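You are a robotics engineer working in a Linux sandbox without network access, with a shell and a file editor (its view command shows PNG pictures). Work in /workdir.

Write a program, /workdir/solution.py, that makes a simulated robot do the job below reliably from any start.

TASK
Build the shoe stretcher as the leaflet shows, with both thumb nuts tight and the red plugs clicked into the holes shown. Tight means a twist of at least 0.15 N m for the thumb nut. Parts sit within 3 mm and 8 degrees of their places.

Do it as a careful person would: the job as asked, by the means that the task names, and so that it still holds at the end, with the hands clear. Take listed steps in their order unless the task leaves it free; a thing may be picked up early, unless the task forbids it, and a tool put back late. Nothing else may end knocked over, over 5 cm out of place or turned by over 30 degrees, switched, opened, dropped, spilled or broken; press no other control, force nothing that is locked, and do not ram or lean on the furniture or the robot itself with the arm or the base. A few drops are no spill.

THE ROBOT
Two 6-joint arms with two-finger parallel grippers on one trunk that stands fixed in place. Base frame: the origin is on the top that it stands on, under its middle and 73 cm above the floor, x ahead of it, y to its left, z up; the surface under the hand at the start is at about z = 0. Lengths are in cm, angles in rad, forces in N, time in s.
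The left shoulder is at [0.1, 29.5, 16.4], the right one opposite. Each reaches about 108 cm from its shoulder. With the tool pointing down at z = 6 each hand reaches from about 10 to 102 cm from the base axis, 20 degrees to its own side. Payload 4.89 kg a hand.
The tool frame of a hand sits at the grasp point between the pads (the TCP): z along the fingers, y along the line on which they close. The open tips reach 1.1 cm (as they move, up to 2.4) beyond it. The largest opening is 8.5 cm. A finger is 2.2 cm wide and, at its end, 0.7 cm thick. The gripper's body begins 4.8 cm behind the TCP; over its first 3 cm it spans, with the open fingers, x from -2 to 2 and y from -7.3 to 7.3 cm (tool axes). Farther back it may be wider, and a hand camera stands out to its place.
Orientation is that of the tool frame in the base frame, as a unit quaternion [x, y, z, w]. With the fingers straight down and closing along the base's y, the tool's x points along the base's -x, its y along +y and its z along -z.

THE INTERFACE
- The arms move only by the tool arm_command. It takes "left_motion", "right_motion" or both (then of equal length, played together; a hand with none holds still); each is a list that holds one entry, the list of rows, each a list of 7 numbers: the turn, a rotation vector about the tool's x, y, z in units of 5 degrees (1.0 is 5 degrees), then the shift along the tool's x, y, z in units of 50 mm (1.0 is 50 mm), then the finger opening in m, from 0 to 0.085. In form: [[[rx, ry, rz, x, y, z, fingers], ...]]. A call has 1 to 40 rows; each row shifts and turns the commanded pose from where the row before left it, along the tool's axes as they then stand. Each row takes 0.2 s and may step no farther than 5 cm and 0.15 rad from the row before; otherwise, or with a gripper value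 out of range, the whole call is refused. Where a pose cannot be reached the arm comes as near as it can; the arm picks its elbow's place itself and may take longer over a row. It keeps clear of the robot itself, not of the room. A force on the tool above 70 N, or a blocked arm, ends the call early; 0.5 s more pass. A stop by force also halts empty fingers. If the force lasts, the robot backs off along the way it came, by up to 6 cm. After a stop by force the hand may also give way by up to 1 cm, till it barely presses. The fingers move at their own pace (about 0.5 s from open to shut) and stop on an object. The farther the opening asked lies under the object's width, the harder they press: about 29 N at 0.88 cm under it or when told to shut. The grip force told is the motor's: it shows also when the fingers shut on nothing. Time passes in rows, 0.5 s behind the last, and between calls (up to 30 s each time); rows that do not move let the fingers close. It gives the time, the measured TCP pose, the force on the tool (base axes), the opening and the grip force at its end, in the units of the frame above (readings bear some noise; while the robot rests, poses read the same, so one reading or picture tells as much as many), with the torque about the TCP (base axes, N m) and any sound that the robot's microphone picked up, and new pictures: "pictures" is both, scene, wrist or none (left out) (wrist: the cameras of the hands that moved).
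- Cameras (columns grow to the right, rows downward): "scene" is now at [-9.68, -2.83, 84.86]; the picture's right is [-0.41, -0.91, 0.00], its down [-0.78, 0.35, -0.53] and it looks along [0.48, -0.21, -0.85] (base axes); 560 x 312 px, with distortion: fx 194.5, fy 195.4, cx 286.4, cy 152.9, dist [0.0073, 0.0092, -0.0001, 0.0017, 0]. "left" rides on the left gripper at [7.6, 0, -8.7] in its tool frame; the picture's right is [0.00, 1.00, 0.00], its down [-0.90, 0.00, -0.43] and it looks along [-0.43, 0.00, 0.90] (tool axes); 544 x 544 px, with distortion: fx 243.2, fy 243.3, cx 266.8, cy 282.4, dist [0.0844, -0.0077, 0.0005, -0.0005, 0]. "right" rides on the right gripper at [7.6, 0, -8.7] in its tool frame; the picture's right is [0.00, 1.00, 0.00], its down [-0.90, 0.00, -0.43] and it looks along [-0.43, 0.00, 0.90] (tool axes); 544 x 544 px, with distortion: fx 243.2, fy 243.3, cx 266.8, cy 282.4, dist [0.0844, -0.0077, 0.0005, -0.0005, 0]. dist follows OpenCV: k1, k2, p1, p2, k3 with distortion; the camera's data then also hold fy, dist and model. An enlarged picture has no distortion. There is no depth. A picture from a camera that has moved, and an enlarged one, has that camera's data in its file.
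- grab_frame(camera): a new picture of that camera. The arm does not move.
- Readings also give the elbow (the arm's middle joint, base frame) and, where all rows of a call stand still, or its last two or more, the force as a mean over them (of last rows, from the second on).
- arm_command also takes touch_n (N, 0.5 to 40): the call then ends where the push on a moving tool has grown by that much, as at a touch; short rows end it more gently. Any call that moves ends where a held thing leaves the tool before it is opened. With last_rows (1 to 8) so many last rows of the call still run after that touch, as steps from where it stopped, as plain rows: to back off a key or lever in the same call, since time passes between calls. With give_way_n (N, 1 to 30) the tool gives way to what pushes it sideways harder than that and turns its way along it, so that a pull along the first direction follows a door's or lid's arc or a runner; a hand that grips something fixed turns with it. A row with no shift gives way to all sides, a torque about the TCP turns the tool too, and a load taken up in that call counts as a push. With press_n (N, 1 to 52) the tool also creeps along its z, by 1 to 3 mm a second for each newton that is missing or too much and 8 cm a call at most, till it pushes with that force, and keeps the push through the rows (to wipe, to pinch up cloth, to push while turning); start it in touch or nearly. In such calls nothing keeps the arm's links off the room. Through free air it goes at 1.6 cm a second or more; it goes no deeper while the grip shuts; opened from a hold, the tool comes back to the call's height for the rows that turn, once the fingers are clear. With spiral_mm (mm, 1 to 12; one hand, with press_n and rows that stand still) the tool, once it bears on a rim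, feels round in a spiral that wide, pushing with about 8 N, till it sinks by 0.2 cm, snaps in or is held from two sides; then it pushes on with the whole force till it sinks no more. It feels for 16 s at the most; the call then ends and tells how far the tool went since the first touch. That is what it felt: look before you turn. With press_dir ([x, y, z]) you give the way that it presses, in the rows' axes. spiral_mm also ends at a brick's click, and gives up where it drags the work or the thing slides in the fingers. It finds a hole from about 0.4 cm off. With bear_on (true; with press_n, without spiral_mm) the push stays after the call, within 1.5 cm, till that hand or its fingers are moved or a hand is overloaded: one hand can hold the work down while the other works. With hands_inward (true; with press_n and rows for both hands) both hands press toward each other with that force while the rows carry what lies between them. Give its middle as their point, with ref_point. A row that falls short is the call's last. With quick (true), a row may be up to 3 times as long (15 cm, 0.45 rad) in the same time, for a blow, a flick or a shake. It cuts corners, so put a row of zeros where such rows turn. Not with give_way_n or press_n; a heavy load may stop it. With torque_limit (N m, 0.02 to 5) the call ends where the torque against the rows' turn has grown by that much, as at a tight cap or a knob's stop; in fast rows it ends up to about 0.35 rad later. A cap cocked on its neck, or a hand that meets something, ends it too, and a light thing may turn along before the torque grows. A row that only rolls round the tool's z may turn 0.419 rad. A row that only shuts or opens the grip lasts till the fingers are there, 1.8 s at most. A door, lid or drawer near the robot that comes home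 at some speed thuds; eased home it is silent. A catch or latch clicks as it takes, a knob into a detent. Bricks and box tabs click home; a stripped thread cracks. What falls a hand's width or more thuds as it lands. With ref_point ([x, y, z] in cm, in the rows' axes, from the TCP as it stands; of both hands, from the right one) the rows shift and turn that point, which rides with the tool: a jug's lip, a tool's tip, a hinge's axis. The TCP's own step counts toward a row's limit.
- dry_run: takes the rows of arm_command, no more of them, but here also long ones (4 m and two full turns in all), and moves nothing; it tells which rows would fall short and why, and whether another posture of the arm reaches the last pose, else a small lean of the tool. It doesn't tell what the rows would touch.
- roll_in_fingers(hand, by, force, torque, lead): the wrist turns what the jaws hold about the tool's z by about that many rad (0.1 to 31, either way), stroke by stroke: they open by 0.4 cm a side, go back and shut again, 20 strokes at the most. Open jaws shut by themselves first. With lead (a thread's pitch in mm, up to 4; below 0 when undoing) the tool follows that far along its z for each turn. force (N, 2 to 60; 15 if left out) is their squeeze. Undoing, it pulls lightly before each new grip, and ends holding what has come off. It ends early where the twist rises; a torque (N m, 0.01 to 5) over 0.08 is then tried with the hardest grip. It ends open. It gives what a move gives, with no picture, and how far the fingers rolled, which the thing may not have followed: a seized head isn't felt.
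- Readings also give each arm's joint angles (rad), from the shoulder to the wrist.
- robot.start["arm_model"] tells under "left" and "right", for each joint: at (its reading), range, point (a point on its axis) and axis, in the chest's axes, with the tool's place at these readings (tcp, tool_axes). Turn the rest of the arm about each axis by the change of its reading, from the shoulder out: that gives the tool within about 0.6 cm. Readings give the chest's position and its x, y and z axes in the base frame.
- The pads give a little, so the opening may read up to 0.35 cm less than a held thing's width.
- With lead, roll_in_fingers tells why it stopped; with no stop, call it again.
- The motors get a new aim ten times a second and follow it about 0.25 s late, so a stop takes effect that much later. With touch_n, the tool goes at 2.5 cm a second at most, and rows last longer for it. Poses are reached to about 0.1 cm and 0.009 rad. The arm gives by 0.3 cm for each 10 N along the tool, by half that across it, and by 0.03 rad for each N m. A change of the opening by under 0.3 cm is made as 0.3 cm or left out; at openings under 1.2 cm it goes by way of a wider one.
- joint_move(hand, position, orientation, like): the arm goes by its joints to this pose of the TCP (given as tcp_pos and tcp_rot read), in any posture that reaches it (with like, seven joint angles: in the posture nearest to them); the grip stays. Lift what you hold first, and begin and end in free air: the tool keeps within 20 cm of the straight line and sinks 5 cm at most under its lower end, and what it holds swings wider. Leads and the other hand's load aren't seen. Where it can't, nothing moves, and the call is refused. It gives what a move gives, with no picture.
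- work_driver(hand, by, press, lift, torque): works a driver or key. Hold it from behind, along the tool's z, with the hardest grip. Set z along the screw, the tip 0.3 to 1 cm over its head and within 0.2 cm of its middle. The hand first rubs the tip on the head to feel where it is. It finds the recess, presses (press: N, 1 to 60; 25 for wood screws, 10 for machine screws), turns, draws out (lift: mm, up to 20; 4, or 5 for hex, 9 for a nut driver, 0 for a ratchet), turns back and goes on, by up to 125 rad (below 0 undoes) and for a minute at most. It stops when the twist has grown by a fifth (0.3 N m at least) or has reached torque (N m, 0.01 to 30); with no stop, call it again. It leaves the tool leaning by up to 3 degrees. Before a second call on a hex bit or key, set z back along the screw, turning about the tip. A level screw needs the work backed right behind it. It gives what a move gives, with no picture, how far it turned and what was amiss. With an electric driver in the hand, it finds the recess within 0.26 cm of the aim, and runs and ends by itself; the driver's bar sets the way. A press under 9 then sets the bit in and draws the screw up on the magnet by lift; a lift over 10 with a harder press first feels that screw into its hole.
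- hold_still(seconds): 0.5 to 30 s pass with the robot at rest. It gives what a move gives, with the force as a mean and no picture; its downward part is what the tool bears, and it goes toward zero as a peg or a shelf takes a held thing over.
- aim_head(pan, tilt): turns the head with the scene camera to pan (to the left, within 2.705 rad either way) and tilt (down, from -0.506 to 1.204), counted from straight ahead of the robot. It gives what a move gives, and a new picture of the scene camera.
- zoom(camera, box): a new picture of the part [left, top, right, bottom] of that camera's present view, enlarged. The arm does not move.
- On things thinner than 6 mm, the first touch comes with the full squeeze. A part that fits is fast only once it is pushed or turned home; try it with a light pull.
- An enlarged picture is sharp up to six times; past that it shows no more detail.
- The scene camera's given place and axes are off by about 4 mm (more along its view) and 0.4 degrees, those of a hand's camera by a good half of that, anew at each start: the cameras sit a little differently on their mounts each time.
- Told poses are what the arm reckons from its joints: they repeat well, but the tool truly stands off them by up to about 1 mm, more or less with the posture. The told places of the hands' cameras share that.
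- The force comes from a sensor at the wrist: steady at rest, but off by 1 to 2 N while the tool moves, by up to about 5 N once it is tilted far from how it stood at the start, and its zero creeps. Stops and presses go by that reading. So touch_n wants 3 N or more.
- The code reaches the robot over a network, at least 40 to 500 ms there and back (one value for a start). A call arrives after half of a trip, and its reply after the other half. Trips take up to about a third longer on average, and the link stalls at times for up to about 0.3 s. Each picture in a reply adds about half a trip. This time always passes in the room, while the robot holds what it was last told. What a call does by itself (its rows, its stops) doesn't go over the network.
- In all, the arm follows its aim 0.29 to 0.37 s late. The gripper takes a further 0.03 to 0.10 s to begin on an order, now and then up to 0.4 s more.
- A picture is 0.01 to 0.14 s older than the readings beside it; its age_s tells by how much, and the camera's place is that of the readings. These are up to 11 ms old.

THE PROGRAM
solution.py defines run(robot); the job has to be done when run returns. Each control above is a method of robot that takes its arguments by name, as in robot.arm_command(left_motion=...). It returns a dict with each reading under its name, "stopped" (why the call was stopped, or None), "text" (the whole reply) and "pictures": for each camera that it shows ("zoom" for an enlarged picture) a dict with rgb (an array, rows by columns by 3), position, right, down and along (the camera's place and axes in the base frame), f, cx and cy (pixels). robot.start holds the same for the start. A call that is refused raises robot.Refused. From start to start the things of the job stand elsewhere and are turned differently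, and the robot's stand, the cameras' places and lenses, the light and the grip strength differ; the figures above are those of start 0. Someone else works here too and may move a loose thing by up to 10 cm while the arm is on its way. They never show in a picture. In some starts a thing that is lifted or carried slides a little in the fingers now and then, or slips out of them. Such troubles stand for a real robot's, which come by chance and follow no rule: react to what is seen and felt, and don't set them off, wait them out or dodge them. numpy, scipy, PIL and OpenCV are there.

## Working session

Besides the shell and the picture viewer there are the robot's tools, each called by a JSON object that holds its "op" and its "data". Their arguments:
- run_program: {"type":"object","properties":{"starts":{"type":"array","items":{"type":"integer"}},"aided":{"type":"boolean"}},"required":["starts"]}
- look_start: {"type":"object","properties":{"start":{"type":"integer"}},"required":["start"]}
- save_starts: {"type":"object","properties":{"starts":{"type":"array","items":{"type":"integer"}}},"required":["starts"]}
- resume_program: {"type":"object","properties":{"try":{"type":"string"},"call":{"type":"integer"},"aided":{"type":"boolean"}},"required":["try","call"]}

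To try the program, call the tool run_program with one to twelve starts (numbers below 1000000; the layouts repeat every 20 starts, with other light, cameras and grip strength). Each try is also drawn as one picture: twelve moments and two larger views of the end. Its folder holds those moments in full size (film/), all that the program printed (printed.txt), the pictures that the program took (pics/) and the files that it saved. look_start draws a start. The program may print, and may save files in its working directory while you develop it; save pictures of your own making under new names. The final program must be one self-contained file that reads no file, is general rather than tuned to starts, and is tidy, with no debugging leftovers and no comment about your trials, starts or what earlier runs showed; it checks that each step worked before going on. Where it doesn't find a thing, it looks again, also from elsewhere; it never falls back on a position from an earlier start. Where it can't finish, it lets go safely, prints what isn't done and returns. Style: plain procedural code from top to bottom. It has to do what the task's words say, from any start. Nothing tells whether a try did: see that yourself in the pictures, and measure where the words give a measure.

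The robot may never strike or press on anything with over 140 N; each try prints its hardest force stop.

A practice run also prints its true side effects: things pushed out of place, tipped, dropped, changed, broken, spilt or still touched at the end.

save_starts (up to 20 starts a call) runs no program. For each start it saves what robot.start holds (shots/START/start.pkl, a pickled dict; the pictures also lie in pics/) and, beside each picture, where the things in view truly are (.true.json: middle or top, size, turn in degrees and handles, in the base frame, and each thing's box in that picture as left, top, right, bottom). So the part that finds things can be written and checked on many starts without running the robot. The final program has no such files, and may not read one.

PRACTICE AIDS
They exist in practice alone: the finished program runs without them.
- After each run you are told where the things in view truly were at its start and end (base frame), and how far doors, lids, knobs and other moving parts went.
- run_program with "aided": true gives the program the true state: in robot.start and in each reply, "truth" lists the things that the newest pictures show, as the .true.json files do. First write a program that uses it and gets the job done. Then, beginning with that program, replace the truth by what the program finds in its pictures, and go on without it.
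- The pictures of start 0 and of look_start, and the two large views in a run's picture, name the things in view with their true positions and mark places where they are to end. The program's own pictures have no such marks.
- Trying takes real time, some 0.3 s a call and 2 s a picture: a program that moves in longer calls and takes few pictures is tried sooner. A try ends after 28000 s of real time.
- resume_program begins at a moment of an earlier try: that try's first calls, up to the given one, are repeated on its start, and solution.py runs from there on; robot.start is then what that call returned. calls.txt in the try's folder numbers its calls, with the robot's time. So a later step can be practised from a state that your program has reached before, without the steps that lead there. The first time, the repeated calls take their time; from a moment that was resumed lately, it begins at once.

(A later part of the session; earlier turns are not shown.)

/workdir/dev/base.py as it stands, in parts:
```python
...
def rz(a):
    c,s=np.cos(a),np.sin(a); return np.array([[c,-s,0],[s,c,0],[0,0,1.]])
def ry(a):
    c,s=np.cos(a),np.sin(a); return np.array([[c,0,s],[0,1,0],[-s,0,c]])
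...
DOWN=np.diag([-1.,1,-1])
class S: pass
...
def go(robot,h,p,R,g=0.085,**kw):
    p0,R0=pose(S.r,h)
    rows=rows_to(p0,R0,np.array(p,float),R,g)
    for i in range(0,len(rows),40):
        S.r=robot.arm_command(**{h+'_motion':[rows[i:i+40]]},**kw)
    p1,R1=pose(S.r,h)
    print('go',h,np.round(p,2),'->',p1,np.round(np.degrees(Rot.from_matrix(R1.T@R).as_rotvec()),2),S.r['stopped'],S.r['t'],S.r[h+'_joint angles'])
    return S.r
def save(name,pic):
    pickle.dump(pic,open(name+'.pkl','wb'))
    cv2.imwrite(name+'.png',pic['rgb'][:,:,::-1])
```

{"op": "run_program", "data": {"starts": [8], "aided": true}}

```text
start 8: the program ran to its end; ended at 7 s after 11 calls; force stops 0; side effects: none; picture: runs/003_start8/film.png
truly, at the start (base frame, cm): stretcher spindle middle [29.0, -0.5, 4.0], turned -90.0 degrees; left wooden toe half middle [29.8, 25.9, 3.1], turned -86.0 degrees; right wooden toe half middle [24.4, -26.9, 3.1], turned -105.0 degrees; brass hinge plate middle [42.5, 7.0, 1.9], turned -90.0 degrees; wooden heel block middle [41.0, -1.8, 3.1], turned -18.0 degrees; thumb nut middle [37.2, 16.6, 1.7], turned -124.0 degrees; thumb nut middle [45.3, 30.0, 1.7], turned 101.0 degrees; stretcher leaflet middle [61.6, -5.2, 13.3], turned -89.0 degrees; drilled plug block middle [40.5, -29.0, 1.9], turned -90.0 degrees; blue work board middle [34.5, -3.0, 0.9], turned -90.0 degrees
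truly, at the end (base frame, cm): stretcher spindle middle [29.0, -0.5, 4.0], turned -90.0 degrees; left wooden toe half middle [29.8, 25.9, 3.1], turned -86.0 degrees; right wooden toe half middle [24.4, -26.9, 3.1], turned -105.0 degrees; brass hinge plate middle [42.5, 7.0, 1.9], turned -90.0 degrees; wooden heel block middle [41.0, -1.8, 3.1], turned -18.0 degrees; thumb nut middle [37.2, 16.6, 1.7], turned -124.0 degrees; thumb nut middle [45.3, 30.0, 1.7], turned 101.0 degrees; red bunion plug middle [40.5, -24.4, 3.0], turned -90.0 degrees; red bunion plug middle [40.5, -29.0, 3.0], turned -90.0 degrees; red bunion plug middle [40.5, -33.6, 3.0], turned -90.0 degrees; stretcher leaflet middle [61.6, -5.2, 13.3], turned -89.0 degrees; blue work board middle [34.5, -3.0, 0.9], turned -90.0 degrees; drilled plug block middle [40.5, -29.0, 1.9], turned -90.0 degrees
4 (row 23: joint 6 at its end (1 is at the shoulder); short by 0.2 cm and 0.14 rad; another posture of the arm reaches the last pose)
every row is in reach
go left [50 35 35] -> [49.91 34.94 35.06] [-0.23  0.11  0.  ] None 4.2 [-0.148, -0.161, 0.0, 1.709, 1.548, 1.567, -0.148]
go right [45.  -5.2 32. ] -> [44.98 -5.23 31.98] [-0.1  -0.18  0.13] None 5.9 [0.567, -0.026, 0.0, 1.742, 1.934, 1.71, 0.552]
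t: 5.9
left_tcp_pos: [49.94, 34.93, 35.03]
left_tcp_rot: [0.0, 1.0, -0.001, 0.0]
left_force: [-0.1, -0.5, -0.2]
left_wrist_torque: [0.08, 0.01, -0.02]
left_grip_width: 8.53
left_grasp_force: 0.0
left_joint angles: [-0.147, -0.159, 0.0, 1.707, 1.548, 1.569, -0.147]
left_elbow: [-0.59, 40.3, 58.39]
right_tcp_pos: [44.98, -5.23, 31.98]
right_tcp_rot: [-0.001, 0.992, -0.001, 0.129]
right_force: [-0.2, -0.5, -1.0]
right_wrist_torque: [0.07, -0.08, 0.02]
right_grip_width: 8.53
right_grasp_force: 0.1
right_joint angles: [0.567, -0.026, 0.0, 1.742, 1.934, 1.71, 0.552]
right_elbow: [4.71, -41.98, 58.91]
right joints allow a turn about the tool's z of: [2.443, -3.491]
chest position: [-0.0, -0.01, 16.39]
chest axes: [[1.0, 0.0, 0.0], [0.0, 1.0, 0.0], [0.0, 0.0, 1.0]]
head pan, tilt: [0.033, 1.094]
None {'position': array([35.47, -5.3 , 38.57]), 'right': array([-0.0019,  1.    , -0.0018]), 'down': array([0.7632, 0.0026, 0.6462]), 'along': array([ 6.462e-01, -3.000e-04, -7.632e-01]), 'f': 403.4, 'cx': 266.9, 'cy': 290.8, 'age_s': 0.126, 'rgb': (544, 544, 3)}
None {'position': array([35.47, -5.29, 38.56]), 'right': array([-0.002 ,  1.    , -0.0012]), 'down': array([0.7632, 0.0024, 0.6462]), 'along': array([ 6.462e-01,  3.000e-04, -7.632e-01]), 'f': 760.0, 'cx': 502.8, 'cy': 549.3, 'age_s': 0.113, 'rgb': (544, 544, 3)}
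None {'position': array([35.47, -5.3 , 38.53]), 'right': array([-1.9e-03,  1.0e+00, -3.0e-04]), 'down': array([0.7631, 0.0018, 0.6463]), 'along': array([ 0.6463,  0.001 , -0.7631]), 'f': 761.3, 'cx': 21.1, 'cy': 549.9, 'age_s': 0.113, 'rgb': (544, 544, 3)}
None {'position': array([35.47, -5.31, 38.53]), 'right': array([-2.e-03,  1.e+00, -1.e-04]), 'down': array([0.763 , 0.0016, 0.6464]), 'along': array([ 0.6464,  0.0012, -0.763 ]), 'f': 747.8, 'cx': 498.7, 'cy': 160.4, 'age_s': 0.123, 'rgb': (544, 544, 3)}
None {'position': array([35.47, -5.31, 38.54]), 'right': array([-1.9e-03,  1.0e+00,  1.0e-04]), 'down': array([0.763 , 0.0015, 0.6465]), 'along': array([ 0.6465,  0.0013, -0.763 ]), 'f': 747.8, 'cx': 26.0, 'cy': 160.4, 'age_s': 0.124, 'rgb': (544, 544, 3)}
```

```bash
cd /workdir; ls -R runs/003_start8 | head -60; cat runs/003_start8/printed.txt | head -c 5000; cat runs/003_start8/calls.txt
```

```text
runs/003_start8:
calls.txt
film
film.png
pics
printed.txt
solution.py
w0.pkl
w0.png
z0.pkl
z0.png
z1.pkl
z1.png
z2.pkl
z2.png
z3.pkl
z3.png
z4.pkl
z4.png

runs/003_start8/film:
00_0s.png
01_0s.png
02_0s.png
03_6s.png
04_6s.png
05_6s.png
06_6s.png
07_6s.png
08_6s.png
09_7s.png
10_7s.png
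11_7s.png

runs/003_start8/pics:
000_left.json
000_left.png
000_right.json
000_right.png
000_scene.json
000_scene.png
001_zoom.json
001_zoom.png
006_right.json
006_right.png
008_zoom.json
008_zoom.png
009_zoom.json
009_zoom.png
010_zoom.json
010_zoom.png
011_zoom.json
011_zoom.png
012_zoom.json
012_zoom.png
[{'name': 'stretcher spindle', 'centre': [29.0, -0.5, 4.0], 'size': [27.4, 6.2, 5.9], 'yaw': -90.0, 'tilt': 0, 'foot_top_z': [1.0, 6.9]}, {'name': 'left wooden toe half', 'centre': [29.8, 25.9, 3.1], 'size': [15.6, 3.9, 4.2], 'yaw': -86.0, 'tilt': 0, 'foot_top_z': [1.0, 5.2]}, {'name': 'right wooden toe half', 'centre': [24.4, -26.9, 3.1], 'size': [15.6, 3.9, 4.2], 'yaw': -105.0, 'tilt': 0, 'foot_top_z': [1.0, 5.2]}, {'name': 'brass hinge plate', 'centre': [42.5, 7.0, 1.9], 'size': [2.8, 6.6, 0.3], 'yaw': -90.0, 'tilt': 0, 'foot_top_z': [1.7, 2.0]}, {'name': 'wooden heel block', 'centre': [41.0, -1.8, 3.1], 'size': [5.2, 5.2, 4.1], 'yaw': -18.0, 'tilt': 0, 'foot_top_z': [1.0, 5.1]}, {'name': 'thumb nut', 'centre': [37.2, 16.6, 1.7], 'size': [2.3, 2.3, 1.4], 'yaw': -124.0, 'tilt': 0, 'foot_top_z': [1.0, 2.4]}, {'name': 'thumb nut', 'centre': [45.3, 30.0, 1.7], 'size': [2.3, 2.3, 1.4], 'yaw': 101.0, 'tilt': 0, 'foot_top_z': [1.0, 2.4]}, {'name': 'stretcher leaflet', 'centre': [61.6, -5.2, 13.3], 'size': [42.0, 19.3, 26.5], 'yaw': -89.0, 'tilt': 0, 'foot_top_z': [0.0, 26.5]}, {'name': 'drilled plug block', 'centre': [40.5, -29.0, 1.9], 'size': [14.0, 5.0, 1.8], 'yaw': -90.0, 'tilt': 0, 'foot_top_z': [1.0, 2.8]}, {'name': 'blue work board', 'centre': [34.5, -3.0, 0.9], 'size': [76.0, 30.0, 1.7], 'yaw': -90.0, 'tilt': 0, 'foot_top_z': [0.0, 1.7]}]
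3.14 times; it has an f, cx and cy of its own
{'position': array([-9.59,  0.22, 84.34]), 'right': array([ 0.0336, -0.9994,  0.    ]), 'down': array([-0.888 , -0.0298, -0.4589]), 'along': array([ 0.4587,  0.0154, -0.8885]), 'f': 687.3, 'cx': 268.8, 'cy': 383.2, 'age_s': 0.117, 'rgb': (312, 560, 3)}
go right [ 40 -20  40] -> [ 39.92 -19.99  40.02] [-0.11  0.23 -0.11] None 2.4 [0.239, -0.251, 0.0, 1.651, 1.403, 1.573, 0.241]
right hand would fall short: row 23, 24 (row 23: joint 6 at its end (1 is at the shoulder); short by 0.2 cm and 0.14 rad; another posture of the arm reaches the last pose)
every row is in reach
go left [50 35 35] -> [49.91 34.94 35.06] [-0.23  0.11  0.  ] None 4.2 [-0.148, -0.161, 0.0, 1.709, 1.548, 1.567, -0.148]
go right [45.  -5.2 32. ] -> [44.98 -5.23 31.98] [-0.1  -0.18  0.13] None 5.9 [0.567, -0.026, 0.0, 1.742, 1.934, 1.71, 0.552]
t: 5.9
left_tcp_pos: [49.94, 34.93, 35.03]
left_tcp_rot: [0.0, 1.0, -0.001, 0.0]
left_force: [-0.1, -0.5, -0.2]
left_wrist_torque: [0.08, 0.01, -0.02]
left_grip_width: 8.53
left_grasp_force: 0.0
left_joint angles: [-0.147, -0.159, 0.0, 1.707, 1.548, 1.569, -0.147]
left_elbow: [-0.59, 40.3, 58.39]
right_tcp_pos: [44.98, -5.23, 31.98]
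right_tcp_rot: [-0.001, 0.992, -0.001, 0.129]
right_force: [-0.2, -0.5, -1.0]
right_wrist_torque: [0.07, -0.08, 0.02]
right_grip_width: 8.53
right_grasp_force: 0.1
right_joint angles: [0.567, -0.026, 0.0, 1.742, 1.934, 1.71, 0.552]
right_elbow: [4.71, -41.98, 58.91]
right joints allow a turn about the tool's z of: [2.443, -3.491]
chest position: [-0.0, -0.01, 16.39]
chest axes: [[1.0, 0.0, 0.0], [0.0, 1.0, 0.0], [0.0, 0.0, 1.0]]
head pan, tilt: [0.033, 1.094]
None {'position': array([35.47, -5.3 , 38.57]), 'right': array([-0.0019,  1.    , -0.0018]), 'down': array([0.7632, 0.0026, 0.6462]), 'along': array([ 6.462e-01, -3.000e-04, -7.632e-01]), 'f': 403.4, 'cx': 266.9, 'cy': 290.8, 'age_s': 0.126, 'rgb': (544, 544, 3)}
None {'position': array([35.47, -5.29, 38.56]), 'right': array([-0.002 ,  1.    , -0.0012]), 'down': array([0.7632, 0.0024, 0.6462]), 'along': array([ 6.462e-01,  3.000e-04, -7.632e-01]), 'f': 760.0, 'cx': 502.8, 'cy': 549.3, 'age_s': 0.113, 'rgb': (544, 544, 3)}
None {'position': array([35.47, -5.3 , 38.53]), 'right': array([-1.9e-03,  1.0e+00, -3.0e-04]), 'down': array([0.7631, 0.0018, 0.6463]), 'along': array([ 0.6463,  0.001 , -0.7631]), 'f': 761.3, 'cx': 21.1, 'cy': 549.9, 'age_s': 0.113, 'rgb': (544, 544, 3)}
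None {'position': array([35.47, -5.31, 38.53]), 'right': array([-2.e-03,  1.e+00, -1.e-04]), 'down': array([0.763 , 0.0016, 0.6464]), 'along': array([ 0.6464,  0.0012, -0.763 ]), 'f': 747.8, 'cx': 498.7, 'cy': 160.4, 'age_s': 0.123, 'rgb': (544, 544, 3)}
None {'position': array([35.47, -5.31, 38.54]), 'right': array([-1.9e-03,  1.0e+00,  1.0e-04]), 'down': array([0.763 , 0.0015, 0.6465]), 'along': array([ 0.6465,  0.0013, -0.763 ]), 'f': 747.8, 'cx': 26.0, 'cy': 160.4, 'age_s': 0.124, 'rgb': (544, 544, 3)}
1 0.1 s zoom
2 2.4 s arm_command
3 2.5 s dry_run
4 2.5 s dry_run
5 4.2 s arm_command
6 5.9 s arm_command
7 6.0 s zoom
8 6.1 s zoom
9 6.2 s zoom
10 6.3 s zoom
11 6.5 s zoom
```

View /workdir/runs/003_start8/w0.png

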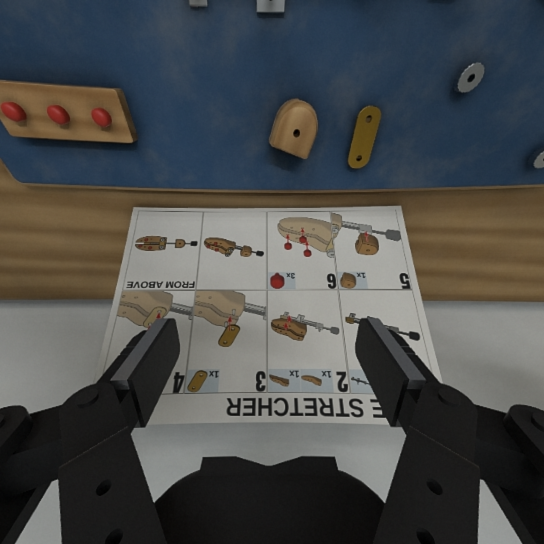

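View /workdir/runs/003_start8/pics/001_zoom.png

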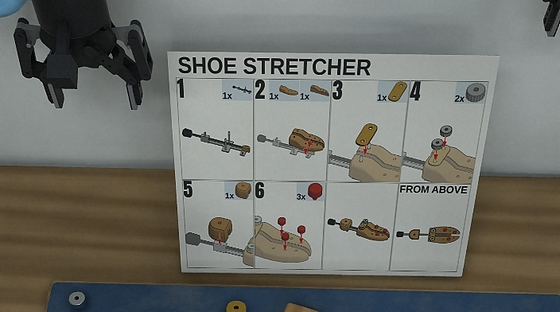

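View /workdir/runs/003_start8/film.png

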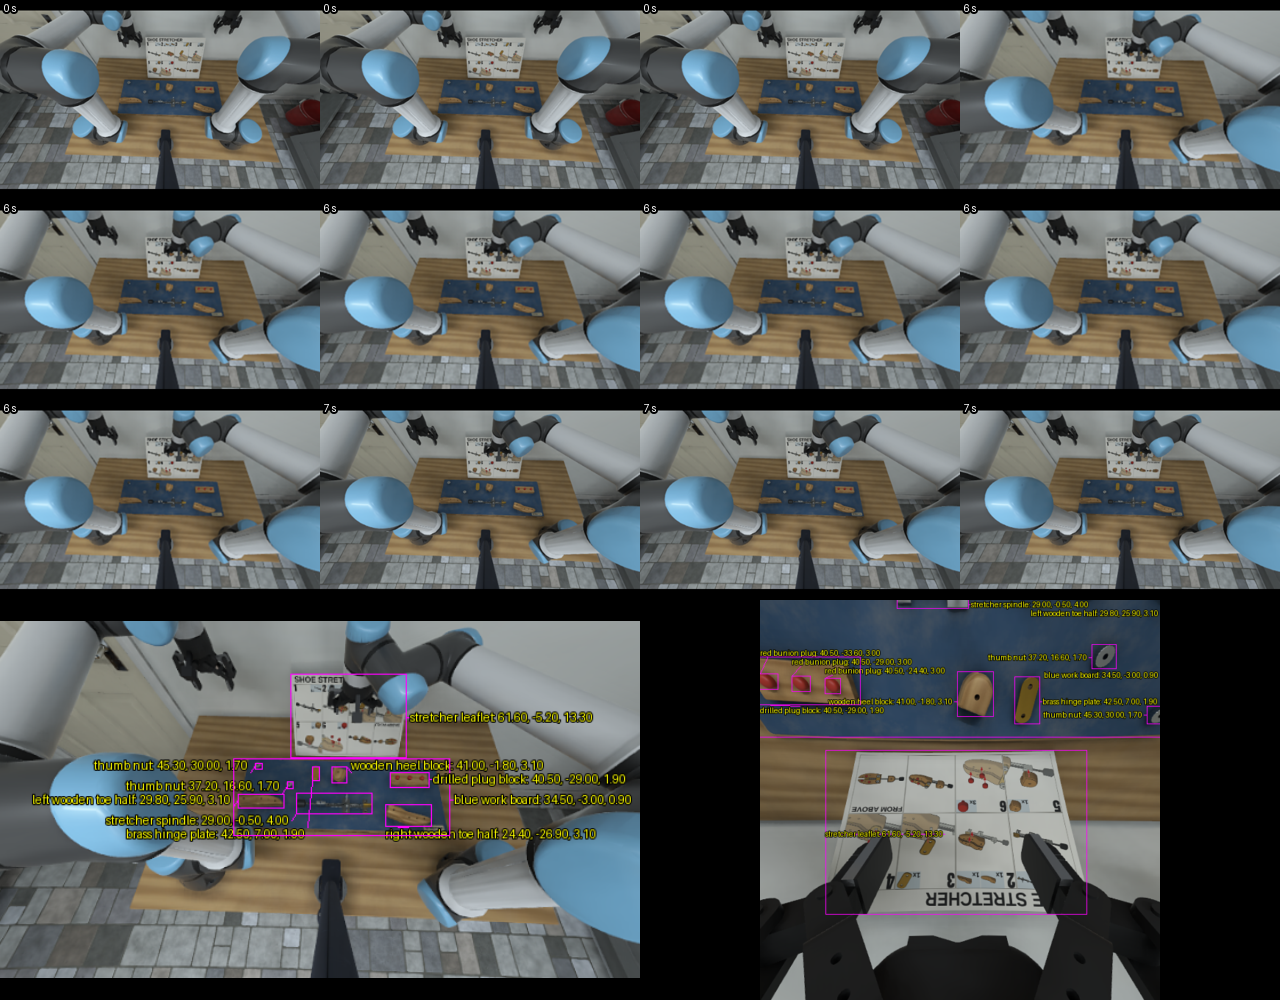

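```bash
cd /workdir; cat >> dev/base.py <<'EOF'
CAM=np.array([7.6,0,-8.7]); CAMR=np.array([[0,1,0],[-0.903,0,-0.43],[-0.43,0,0.903]])
def camproj(pic,P):
    P=np.atleast_2d(P)-pic['position']
    x=P@pic['right']/(P@pic['along']); y=P@pic['down']/(P@pic['along'])
    if 'dist' in pic:
        k1,k2,p1,p2,k3=pic['dist']; r2=x*x+y*y; k=1+k1*r2+k2*r2*r2+k3*r2**3
        x,y=x*k+2*p1*x*y+p2*(r2+2*x*x), y*k+p1*(r2+2*y*y)+2*p2*x*y
    return np.stack([pic['f']*x+pic['cx'],pic.get('fy',pic['f'])*y+pic['cy']],-1)
def look_pose(target,dist,az,tilt):
    """tool pose so that the camera looks at target from dist, tilt from vertical, az heading; aims a bit above the picture's middle"""
    R=rz(az)@ry(-(tilt-np.radians(15)))@DOWN
    d=rz(az)@np.array([np.sin(tilt),0,-np.cos(tilt)])
    c=np.array(target)-dist*d
    return c-R@CAM,R
def zoom_at(robot,h,pic,P,rad,name):
    u=camproj(pic,P)[0]; half=max(46,pic['f']*rad/((np.array(P)-pic['position'])@pic['along']))
    half=min(half,270)
    u=np.clip(u,half,543-half)
    z=robot.zoom(camera=h,box=[int(u[0]-half),int(u[1]-half),int(u[0]+half),int(u[1]+half)])['pictures']['zoom']
    save(name,z); return z
EOF
cat dev/base.py > solution.py; cat >> solution.py <<'EOF'
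def run(robot):
    S.r=robot.start
    T={t['name']:t for t in robot.start['truth']}
    L=np.array(T['stretcher leaflet']['centre'])
    go(robot,'left',[45,50,35],DOWN)
    go(robot,'right',[40,-20,40],DOWN)
    up=np.array([0.5,0,0.866])
    for j,dy in enumerate([10,-10]):
      for k,du in enumerate([5,-7]):
        C=L+np.array([-1,dy,0])+du*up
        p,R=look_pose(C,26,0,np.radians(55))
        go(robot,'right',p,R); robot.hold_still(seconds=0.5)
        pic=robot.grab_frame(camera='right')['pictures']['right']; save(f'L{j}{k}',pic)
        for m,ddy in enumerate([5,-5]):
            zoom_at(robot,'right',pic,C+[0,ddy,0],7.5,f'L{j}{k}{m}')
    go(robot,'right',[35,-10,30],DOWN)
    sp=np.array(T['stretcher spindle']['centre'])
    for n,(az,tl) in enumerate([(0,0),(0,45),(0,-30)]):
        for m,dy in enumerate([9,0,-9]):
            C=sp+[0,dy,0]
            p,R=look_pose(C,24,az,np.radians(tl))
            go(robot,'right',p,R); robot.hold_still(seconds=0.5)
            pic=robot.grab_frame(camera='right')['pictures']['right']; save(f'S{n}{m}',pic)
            zoom_at(robot,'right',pic,C,6,f'S{n}{m}z')
EOF
```

```text
(no output)
```

{"op": "run_program", "data": {"starts": [8], "aided": true}}

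```text
start 8: the program ran to its end; ended at 45 s after 59 calls; force stops 0; side effects: none; picture: runs/004_start8/film.png
truly, at the start (base frame, cm): stretcher spindle middle [29.0, -0.5, 4.0], turned -90.0 degrees; left wooden toe half middle [29.8, 25.9, 3.1], turned -86.0 degrees; right wooden toe half middle [24.4, -26.9, 3.1], turned -105.0 degrees; brass hinge plate middle [42.5, 7.0, 1.9], turned -90.0 degrees; wooden heel block middle [41.0, -1.8, 3.1], turned -18.0 degrees; thumb nut middle [37.2, 16.6, 1.7], turned -124.0 degrees; thumb nut middle [45.3, 30.0, 1.7], turned 101.0 degrees; stretcher leaflet middle [61.6, -5.2, 13.3], turned -89.0 degrees; drilled plug block middle [40.5, -29.0, 1.9], turned -90.0 degrees; blue work board middle [34.5, -3.0, 0.9], turned -90.0 degrees
truly, at the end (base frame, cm): stretcher spindle middle [29.0, -0.5, 4.0], turned -90.0 degrees; left wooden toe half middle [29.8, 25.9, 3.1], turned -86.0 degrees; right wooden toe half middle [24.4, -26.9, 3.1], turned -105.0 degrees; brass hinge plate middle [42.5, 7.0, 1.9], turned -90.0 degrees; wooden heel block middle [41.0, -1.8, 3.1], turned -18.0 degrees; thumb nut middle [37.2, 16.6, 1.7], turned -124.0 degrees; thumb nut middle [45.3, 30.0, 1.7], turned 101.0 degrees; red bunion plug middle [40.5, -24.4, 3.0], turned -90.0 degrees; red bunion plug middle [40.5, -29.0, 3.0], turned -90.0 degrees; blue work board middle [34.5, -3.0, 0.9], turned -90.0 degrees; stretcher leaflet middle [61.6, -5.2, 13.3], turned -89.0 degrees; drilled plug block middle [40.5, -29.0, 1.9], turned -90.0 degrees
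go left [45 50 35] -> [44.94 50.   35.04] [-0.34  0.11  0.  ] None 2.3 [-0.55, -0.279, 0.0, 1.799, 1.52, 1.566, -0.55]
go right [ 40 -20  40] -> [ 39.98 -19.99  40.03] [-0.11  0.23 -0.11] None 4.6 [0.239, -0.25, 0.0, 1.651, 1.405, 1.573, 0.241]
go right [53.22  4.8  30.76] -> [53.14  4.79 30.73] [ 0.14 -0.48 -0.29] None 6.9 [0.735, 0.227, 0.0, 1.698, 2.478, 2.011, 0.613]
go right [47.22  4.8  20.37] -> [47.25  4.72 20.37] [0.16 0.24 0.43] None 9.6 [0.815, 0.274, 0.0, 1.941, 2.744, 2.058, 0.672]
go right [ 53.22 -15.2   30.76] -> [ 53.19 -15.21  30.8 ] [0.04 0.24 0.11] None 12.9 [0.374, -0.11, 0.0, 2.087, 2.644, 1.808, 0.29]
go right [ 47.22 -15.2   20.37] -> [ 47.13 -15.18  20.39] [-0.48 -0.12 -0.31] None 15.9 [0.443, -0.065, 0.0, 2.354, 2.932, 1.855, 0.356]
go right [ 35 -10  30] -> [ 35.02 -10.07  30.09] [0.23 0.   0.23] None 19.2 [0.517, -0.19, 0.0, 1.861, 1.67, 1.567, 0.513]
go right [34.09  8.5  17.63] -> [34.07  8.53 17.49] [-0.48  0.05  0.17] None 21.1 [0.756, 0.318, 0.0, 1.616, 1.737, 1.398, 0.735]
go right [34.09 -0.5  17.63] -> [34.03 -0.52 17.63] [ 0.6  -0.4  -0.15] None 23.7 [0.621, 0.147, 0.0, 1.827, 1.759, 1.407, 0.609]
go right [34.09 -9.5  17.63] -> [34.13 -9.52 17.68] [0.1  0.18 0.13] None 26.2 [0.469, -0.01, 0.0, 1.988, 1.747, 1.454, 0.454]
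go right [22.96  8.5  17.24] -> [22.97  8.57 17.14] [-0.17  0.13 -0.19] None 29.6 [1.21, 0.166, 0.0, 2.007, 2.37, 2.059, 1.164]
go right [22.96 -0.5  17.24] -> [22.94 -0.47 17.23] [-0.08 -0.09  0.14] None 32.2 [1.127, -0.042, 0.0, 2.241, 2.438, 2.039, 1.068]
go right [22.96 -9.5  17.24] -> [23.   -9.48 17.29] [ 0.2  -0.09  0.3 ] None 34.7 [1.0, -0.29, 0.0, 2.45, 2.463, 2.002, 0.929]
go right [40.22  8.5  13.26] -> [40.29  8.3  13.22] [-0.06  0.23 -0.15] None 38.9 [0.588, 0.66, 0.0, 1.257, 1.223, 1.169, 0.443]
go right [40.22 -0.5  13.26] -> [40.2  -0.45 13.26] [ 0.15 -0.28 -0.06] None 41.5 [0.475, 0.531, 0.0, 1.463, 1.264, 1.237, 0.347]
go right [40.22 -9.5  13.26] -> [40.21 -9.51 13.24] [ 0.26 -0.28 -0.02] None 44.0 [0.34, 0.417, 0.0, 1.632, 1.29, 1.328, 0.244]
```

```bash
cd /workdir; cat > dev/mont.py <<'EOF'
import sys,cv2,numpy as np
out=sys.argv[1]; n=int(sys.argv[2]); rot=sys.argv[3]=='r'; files=sys.argv[4:]
ims=[cv2.imread(f) for f in files]
h=max(i.shape[0] for i in ims); w=max(i.shape[1] for i in ims)
W=np.zeros((h*((len(ims)+n-1)//n),w*n,3),np.uint8)
for k,i in enumerate(ims):
    if rot: i=i[::-1,::-1].copy()
    cv2.putText(i,files[k].split('/')[-1][:-4],(4,14),0,0.45,(0,255,255),1)
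    W[k//n*h:k//n*h+i.shape[0],k%n*w:k%n*w+i.shape[1]]=i
cv2.imwrite(out,W)
EOF
cd runs/004_start8; python3 ../../dev/mont.py ../../tmp/a.png 4 r L000.png L001.png L100.png L101.png L010.png L011.png L110.png L111.png;  python3 ../../dev/mont.py ../../tmp/b.png 3 r S??z.png
```

```text
(no output)
```

View /workdir/tmp/a.png

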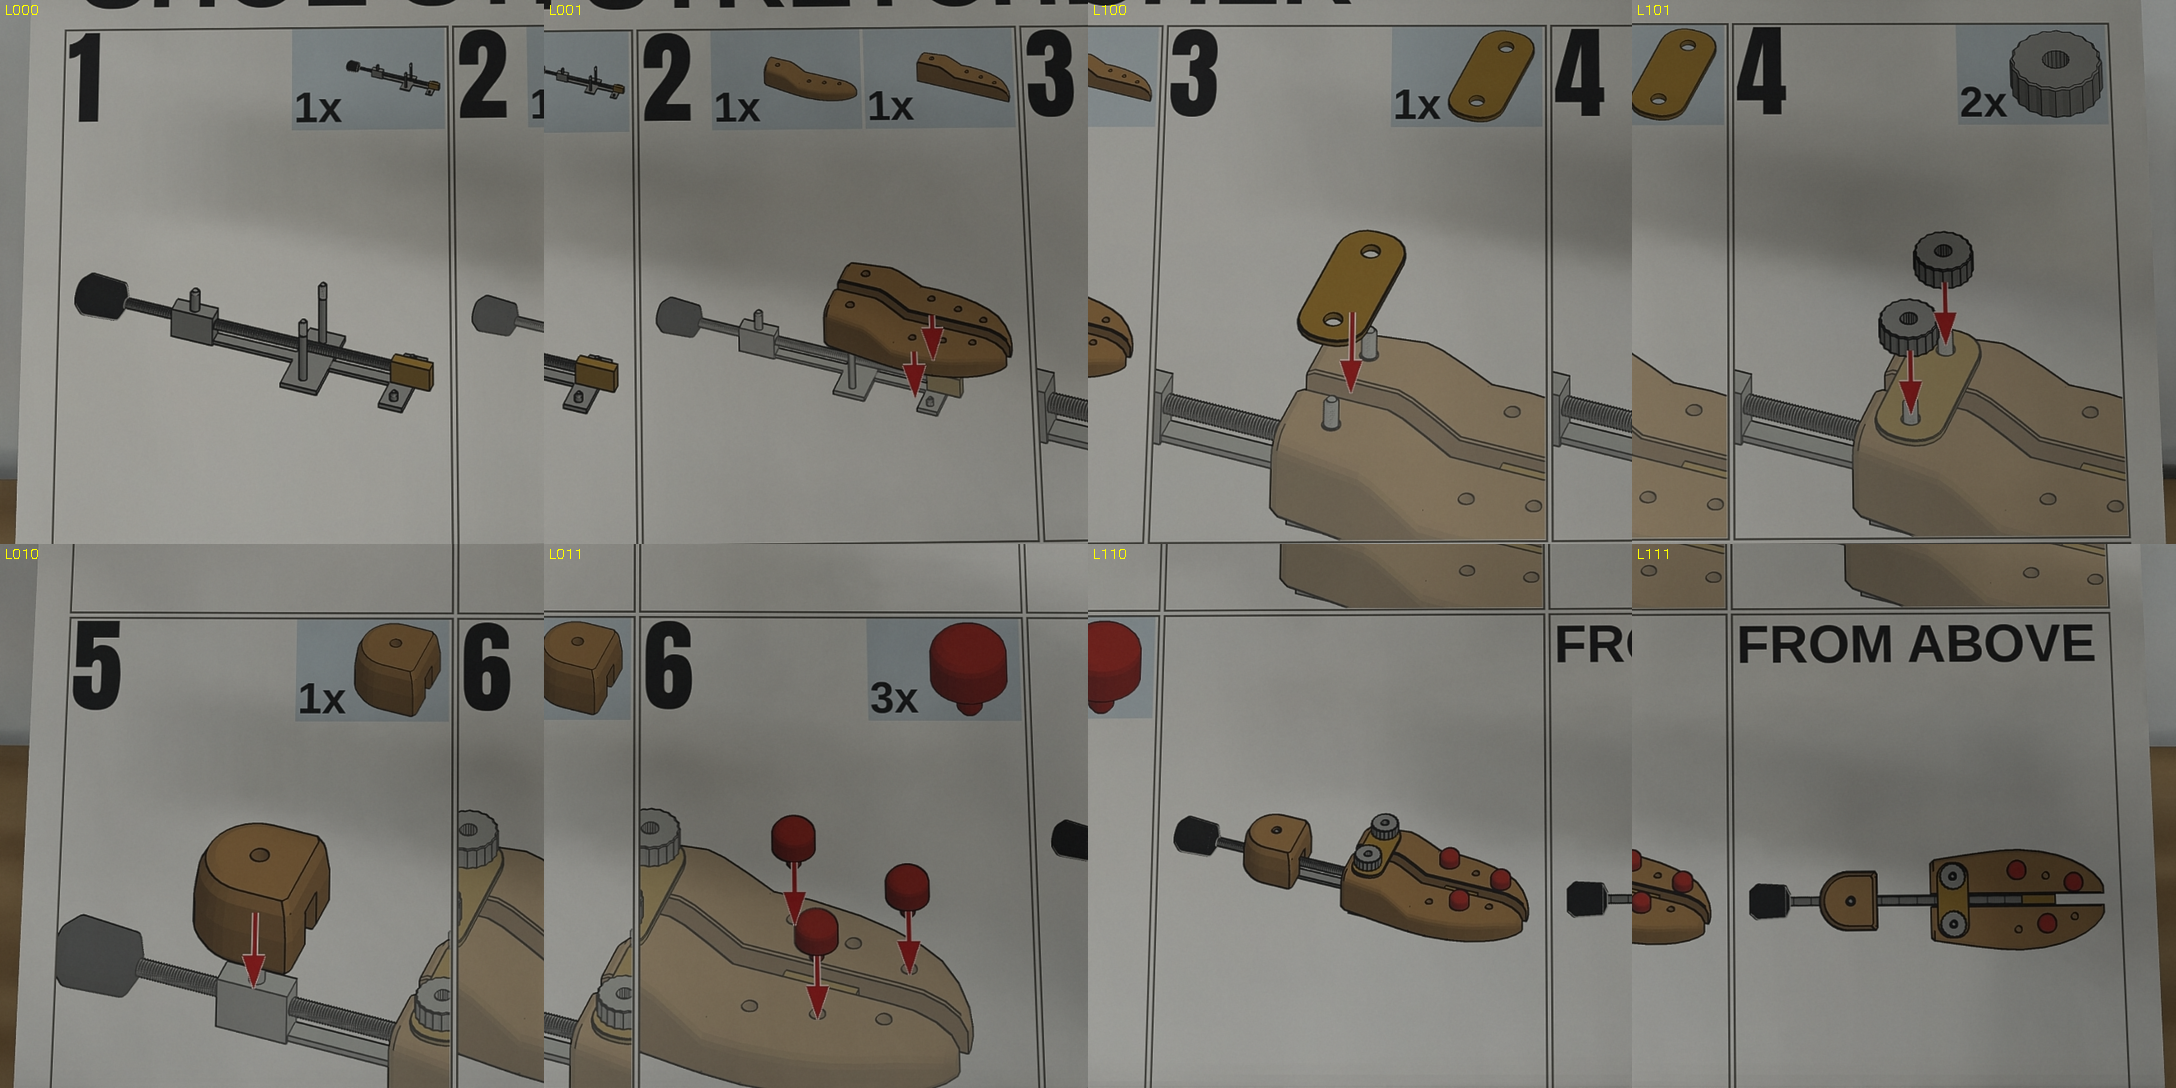

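View /workdir/tmp/b.png

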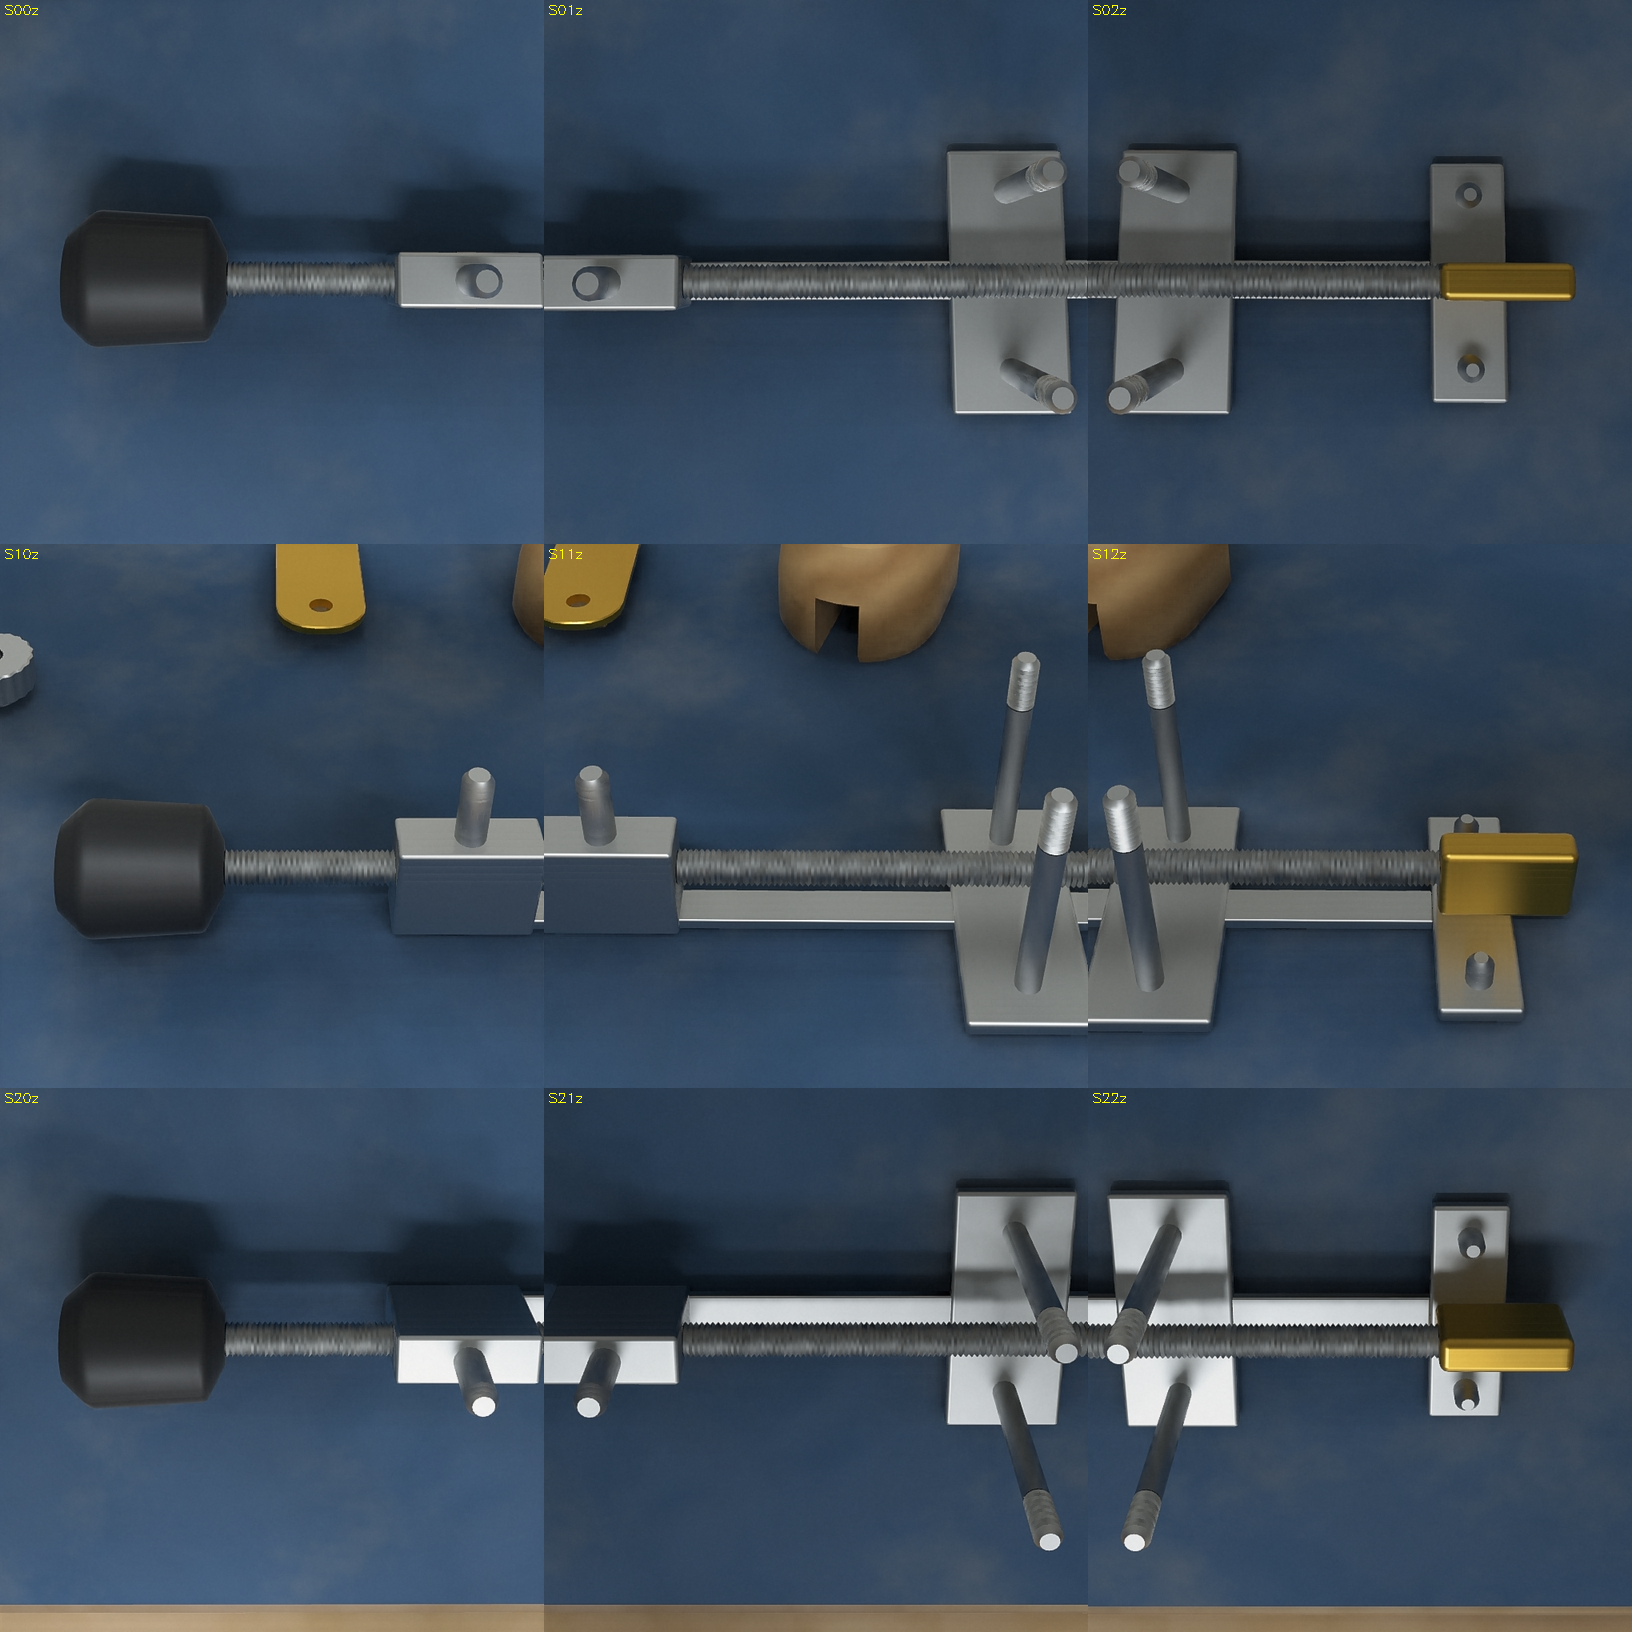

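```bash
cd /workdir; cat dev/base.py > solution.py; cat >> solution.py <<'EOF'
def run(robot):
    S.r=robot.start
    T={t['name']:t for t in robot.start['truth']}
    L=np.array(T['stretcher leaflet']['centre'])
    go(robot,'left',[45,50,35],DOWN)
    go(robot,'right',[40,-20,40],DOWN)
    def views(h,name,C,rad,vs,dist=24):
        for n,(az,tl) in enumerate(vs):
            p,R=look_pose(C,dist,np.radians(az),np.radians(tl))
            go(robot,h,p,R); robot.hold_still(seconds=0.7)
            pic=robot.grab_frame(camera=h)['pictures'][h]; save(f'{name}{n}',pic)
            zoom_at(robot,h,pic,C,rad,f'{name}{n}z')
    views('right','R',np.array(T['right wooden toe half']['centre']),9,[(0,0),(0,50),(0,-35),(90,45)])
    go(robot,'right',[35,-25,25],DOWN)
    views('right','P',np.array(T['drilled plug block']['centre']),8,[(0,0),(0,60)])
    views('right','H',np.array(T['wooden heel block']['centre']),4.5,[(0,0),(0,55),(90,50)])
    views('right','B',np.array(T['brass hinge plate']['centre']),4.5,[(0,0),(0,60),(90,68)])
    go(robot,'right',[35,-5,30],DOWN)
    go(robot,'right',[35,-45,30],DOWN)
    views('left','T',np.array(T['left wooden toe half']['centre']),9,[(0,0),(0,50),(0,-35),(-90,45)])
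    go(robot,'left',[35,25,25],DOWN)
    views('left','N',np.array([37.2,16.6,1.7]),3,[(0,0),(0,55)],20)
EOF
```

```text
(no output)
```

{"op": "run_program", "data": {"starts": [8], "aided": true}}

```text
start 8: the program ran to its end; ended at 90 s after 78 calls; force stops 0; side effects: none; picture: runs/005_start8/film.png
truly, at the start (base frame, cm): stretcher spindle middle [29.0, -0.5, 4.0], turned -90.0 degrees; left wooden toe half middle [29.8, 25.9, 3.1], turned -86.0 degrees; right wooden toe half middle [24.4, -26.9, 3.1], turned -105.0 degrees; brass hinge plate middle [42.5, 7.0, 1.9], turned -90.0 degrees; wooden heel block middle [41.0, -1.8, 3.1], turned -18.0 degrees; thumb nut middle [37.2, 16.6, 1.7], turned -124.0 degrees; thumb nut middle [45.3, 30.0, 1.7], turned 101.0 degrees; stretcher leaflet middle [61.6, -5.2, 13.3], turned -89.0 degrees; drilled plug block middle [40.5, -29.0, 1.9], turned -90.0 degrees; blue work board middle [34.5, -3.0, 0.9], turned -90.0 degrees
truly, at the end (base frame, cm): stretcher spindle middle [29.0, -0.5, 4.0], turned -90.0 degrees; left wooden toe half middle [29.8, 25.9, 3.1], turned -86.0 degrees; right wooden toe half middle [24.4, -26.9, 3.1], turned -105.0 degrees; brass hinge plate middle [42.5, 7.0, 1.9], turned -90.0 degrees; wooden heel block middle [41.0, -1.8, 3.1], turned -18.0 degrees; thumb nut middle [37.2, 16.6, 1.7], turned -124.0 degrees; thumb nut middle [45.3, 30.0, 1.7], turned 101.0 degrees; red bunion plug middle [40.5, -24.4, 3.0], turned -90.0 degrees; red bunion plug middle [40.5, -29.0, 3.0], turned -90.0 degrees; red bunion plug middle [40.5, -33.6, 3.0], turned -90.0 degrees; blue work board middle [34.5, -3.0, 0.9], turned -90.0 degrees; drilled plug block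 middle [40.5, -29.0, 1.9], turned -90.0 degrees; stretcher leaflet middle [61.6, -5.2, 13.3], turned -89.0 degrees
.0, 1.929, 1.323, 1.546, 0.021]
go right [ 24.4  -32.94  16.34] -> [ 26.89 -31.58  15.35] [  3.37 -13.09 -19.92] None 18.9 [-0.476, -0.754, 0.0, 2.499, 1.51, 1.344, -1.752]
go right [ 35 -25  25] -> [ 35.06 -25.03  24.95] [ 0.11 -0.11 -0.34] None 23.3 [0.117, -0.435, 0.0, 2.154, 1.717, 1.569, 0.124]
go right [ 45.59 -29.    15.53] -> [ 45.57 -29.02  15.48] [ 0.21 -0.29  0.14] None 24.8 [-0.01, 0.024, 0.0, 2.007, 1.765, 1.571, -0.012]
go right [ 31.24 -29.    13.12] -> [ 34.94 -29.05  13.73] [ -0.12 -14.98   0.3 ] None 28.3 [-0.021, -0.637, 0.0, 2.77, 2.656, 1.564, -0.023]
go right [46.09 -1.8  16.73] -> [46.03 -1.79 16.63] [-0.13 -0.29  0.1 ] None 32.1 [0.494, 0.33, 0.0, 1.614, 1.707, 1.447, 0.476]
go right [32.75 -1.8  15.09] -> [32.76 -1.81 15.14] [ 0.14 -0.12 -0.29] None 35.9 [0.97, 0.103, 0.0, 2.311, 2.855, 2.128, 0.846]
go right [41.   -8.97 15.76] -> [41.04 -8.96 15.82] [-0.03  0.15  0.18] None 41.0 [0.157, -0.073, 0.0, 2.311, 2.347, 0.967, -1.382]
go right [47.59  7.   15.53] -> [47.63  7.01 15.42] [-0.55 -0.06 -0.19] None 46.0 [0.602, 0.504, 0.0, 1.395, 1.676, 1.431, 0.59]
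go right [33.24  7.   13.12] -> [33.29  7.02 13.07] [ 0.23  0.03 -0.34] None 50.0 [1.094, 0.344, 0.0, 2.115, 2.892, 2.248, 0.944]
go right [42.5  -3.73 11.72] -> [42.5  -3.73 11.83] [0.14 0.2  0.11] None 54.8 [0.145, 0.208, 0.0, 2.388, 2.782, 0.656, -1.335]
go right [35 -5 30] -> [35.02 -4.89 29.95] [-0.46  0.34 -0.23] None 59.8 [0.623, -0.087, 0.0, 1.775, 1.686, 1.58, 0.628]
go right [ 35 -45  30] -> [ 35.04 -45.01  29.91] [ 0.11 -0.34 -0.11] None 62.7 [-0.579, -0.572, 0.0, 2.091, 1.511, 1.571, -0.578]
go left [34.89 25.9  16.73] -> [34.85 25.88 16.64] [ 0.23 -0.06  0.03] None 65.0 [0.079, -0.225, 0.0, 2.196, 1.709, 1.553, 0.075]
go left [22.63 25.9  15.76] -> [24.02 25.85 15.84] [-0.03 -5.09 -0.11] None 68.6 [0.323, -1.049, 0.0, 2.763, 2.213, 1.728, 0.279]
go left [41.79 25.9  11.35] -> [41.78 26.06 11.27] [-0.21 -0.05 -0.1 ] None 73.0 [0.045, 0.379, 0.0, 1.77, 1.274, 1.532, 0.026]
go left [29.8  31.94 16.34] -> [29.77 31.9  16.4 ] [ 0.29  0.18 -0.16] None 78.3 [-0.686, -0.728, 0.0, 2.489, 1.41, 1.169, -2.33]
go left [35 25 25] -> [35.05 24.96 24.96] [ 0.34 -0.34  0.11] None 83.1 [0.126, -0.429, 0.0, 2.15, 1.714, 1.576, 0.126]
go left [42.29 16.6  11.33] -> [42.27 16.54 11.22] [-0.08 -0.06 -0.24] None 84.8 [0.264, 0.124, 0.0, 2.026, 1.895, 1.499, 0.251]
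go left [32.23 16.6  11.39] -> [32.15 16.6  11.49] [0.08 0.24 0.22] None 88.6 [0.67, -0.075, 0.0, 2.714, 3.222, 1.984, 0.548]
```

```bash
cd /workdir/runs/005_start8; python3 ../../dev/mont.py ../../tmp/a.png 4 r R?z.png T?z.png;  python3 ../../dev/mont.py ../../tmp/b.png 4 r P?z.png N?z.png H?z.png B?z.png; head -8 printed.txt
```

```text
go left [45 50 35] -> [44.96 50.01 35.06] [-0.34  0.11  0.  ] None 2.3 [-0.55, -0.279, 0.0, 1.799, 1.52, 1.566, -0.55]
go right [ 40 -20  40] -> [ 39.96 -19.99  40.  ] [-0.11  0.23 -0.11] None 4.6 [0.239, -0.25, 0.0, 1.651, 1.405, 1.573, 0.241]
go right [ 29.49 -26.9   16.73] -> [ 29.44 -26.89  16.82] [ 0.23 -0.4   0.03] None 6.7 [0.054, -0.386, 0.0, 2.295, 1.641, 1.553, 0.052]
go right [ 17.23 -26.9   15.76] -> [ 21.61 -26.97  16.1 ] [  0.07 -17.86   0.22] None 9.9 [0.169, -1.101, 0.0, 2.655, 1.85, 1.621, 0.159]
go right [ 36.39 -26.9   11.35] -> [ 36.39 -26.91  11.33] [-0.05  0.1   0.1 ] None 14.1 [0.035, 0.264, 0.0, 1.929, 1.323, 1.546, 0.021]
go right [ 24.4  -32.94  16.34] -> [ 26.89 -31.58  15.35] [  3.37 -13.09 -19.92] None 18.9 [-0.476, -0.754, 0.0, 2.499, 1.51, 1.344, -1.752]
go right [ 35 -25  25] -> [ 35.06 -25.03  24.95] [ 0.11 -0.11 -0.34] None 23.3 [0.117, -0.435, 0.0, 2.154, 1.717, 1.569, 0.124]
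go right [ 45.59 -29.    15.53] -> [ 45.57 -29.02  15.48] [ 0.21 -0.29  0.14] None 24.8 [-0.01, 0.024, 0.0, 2.007, 1.765, 1.571, -0.012]
```

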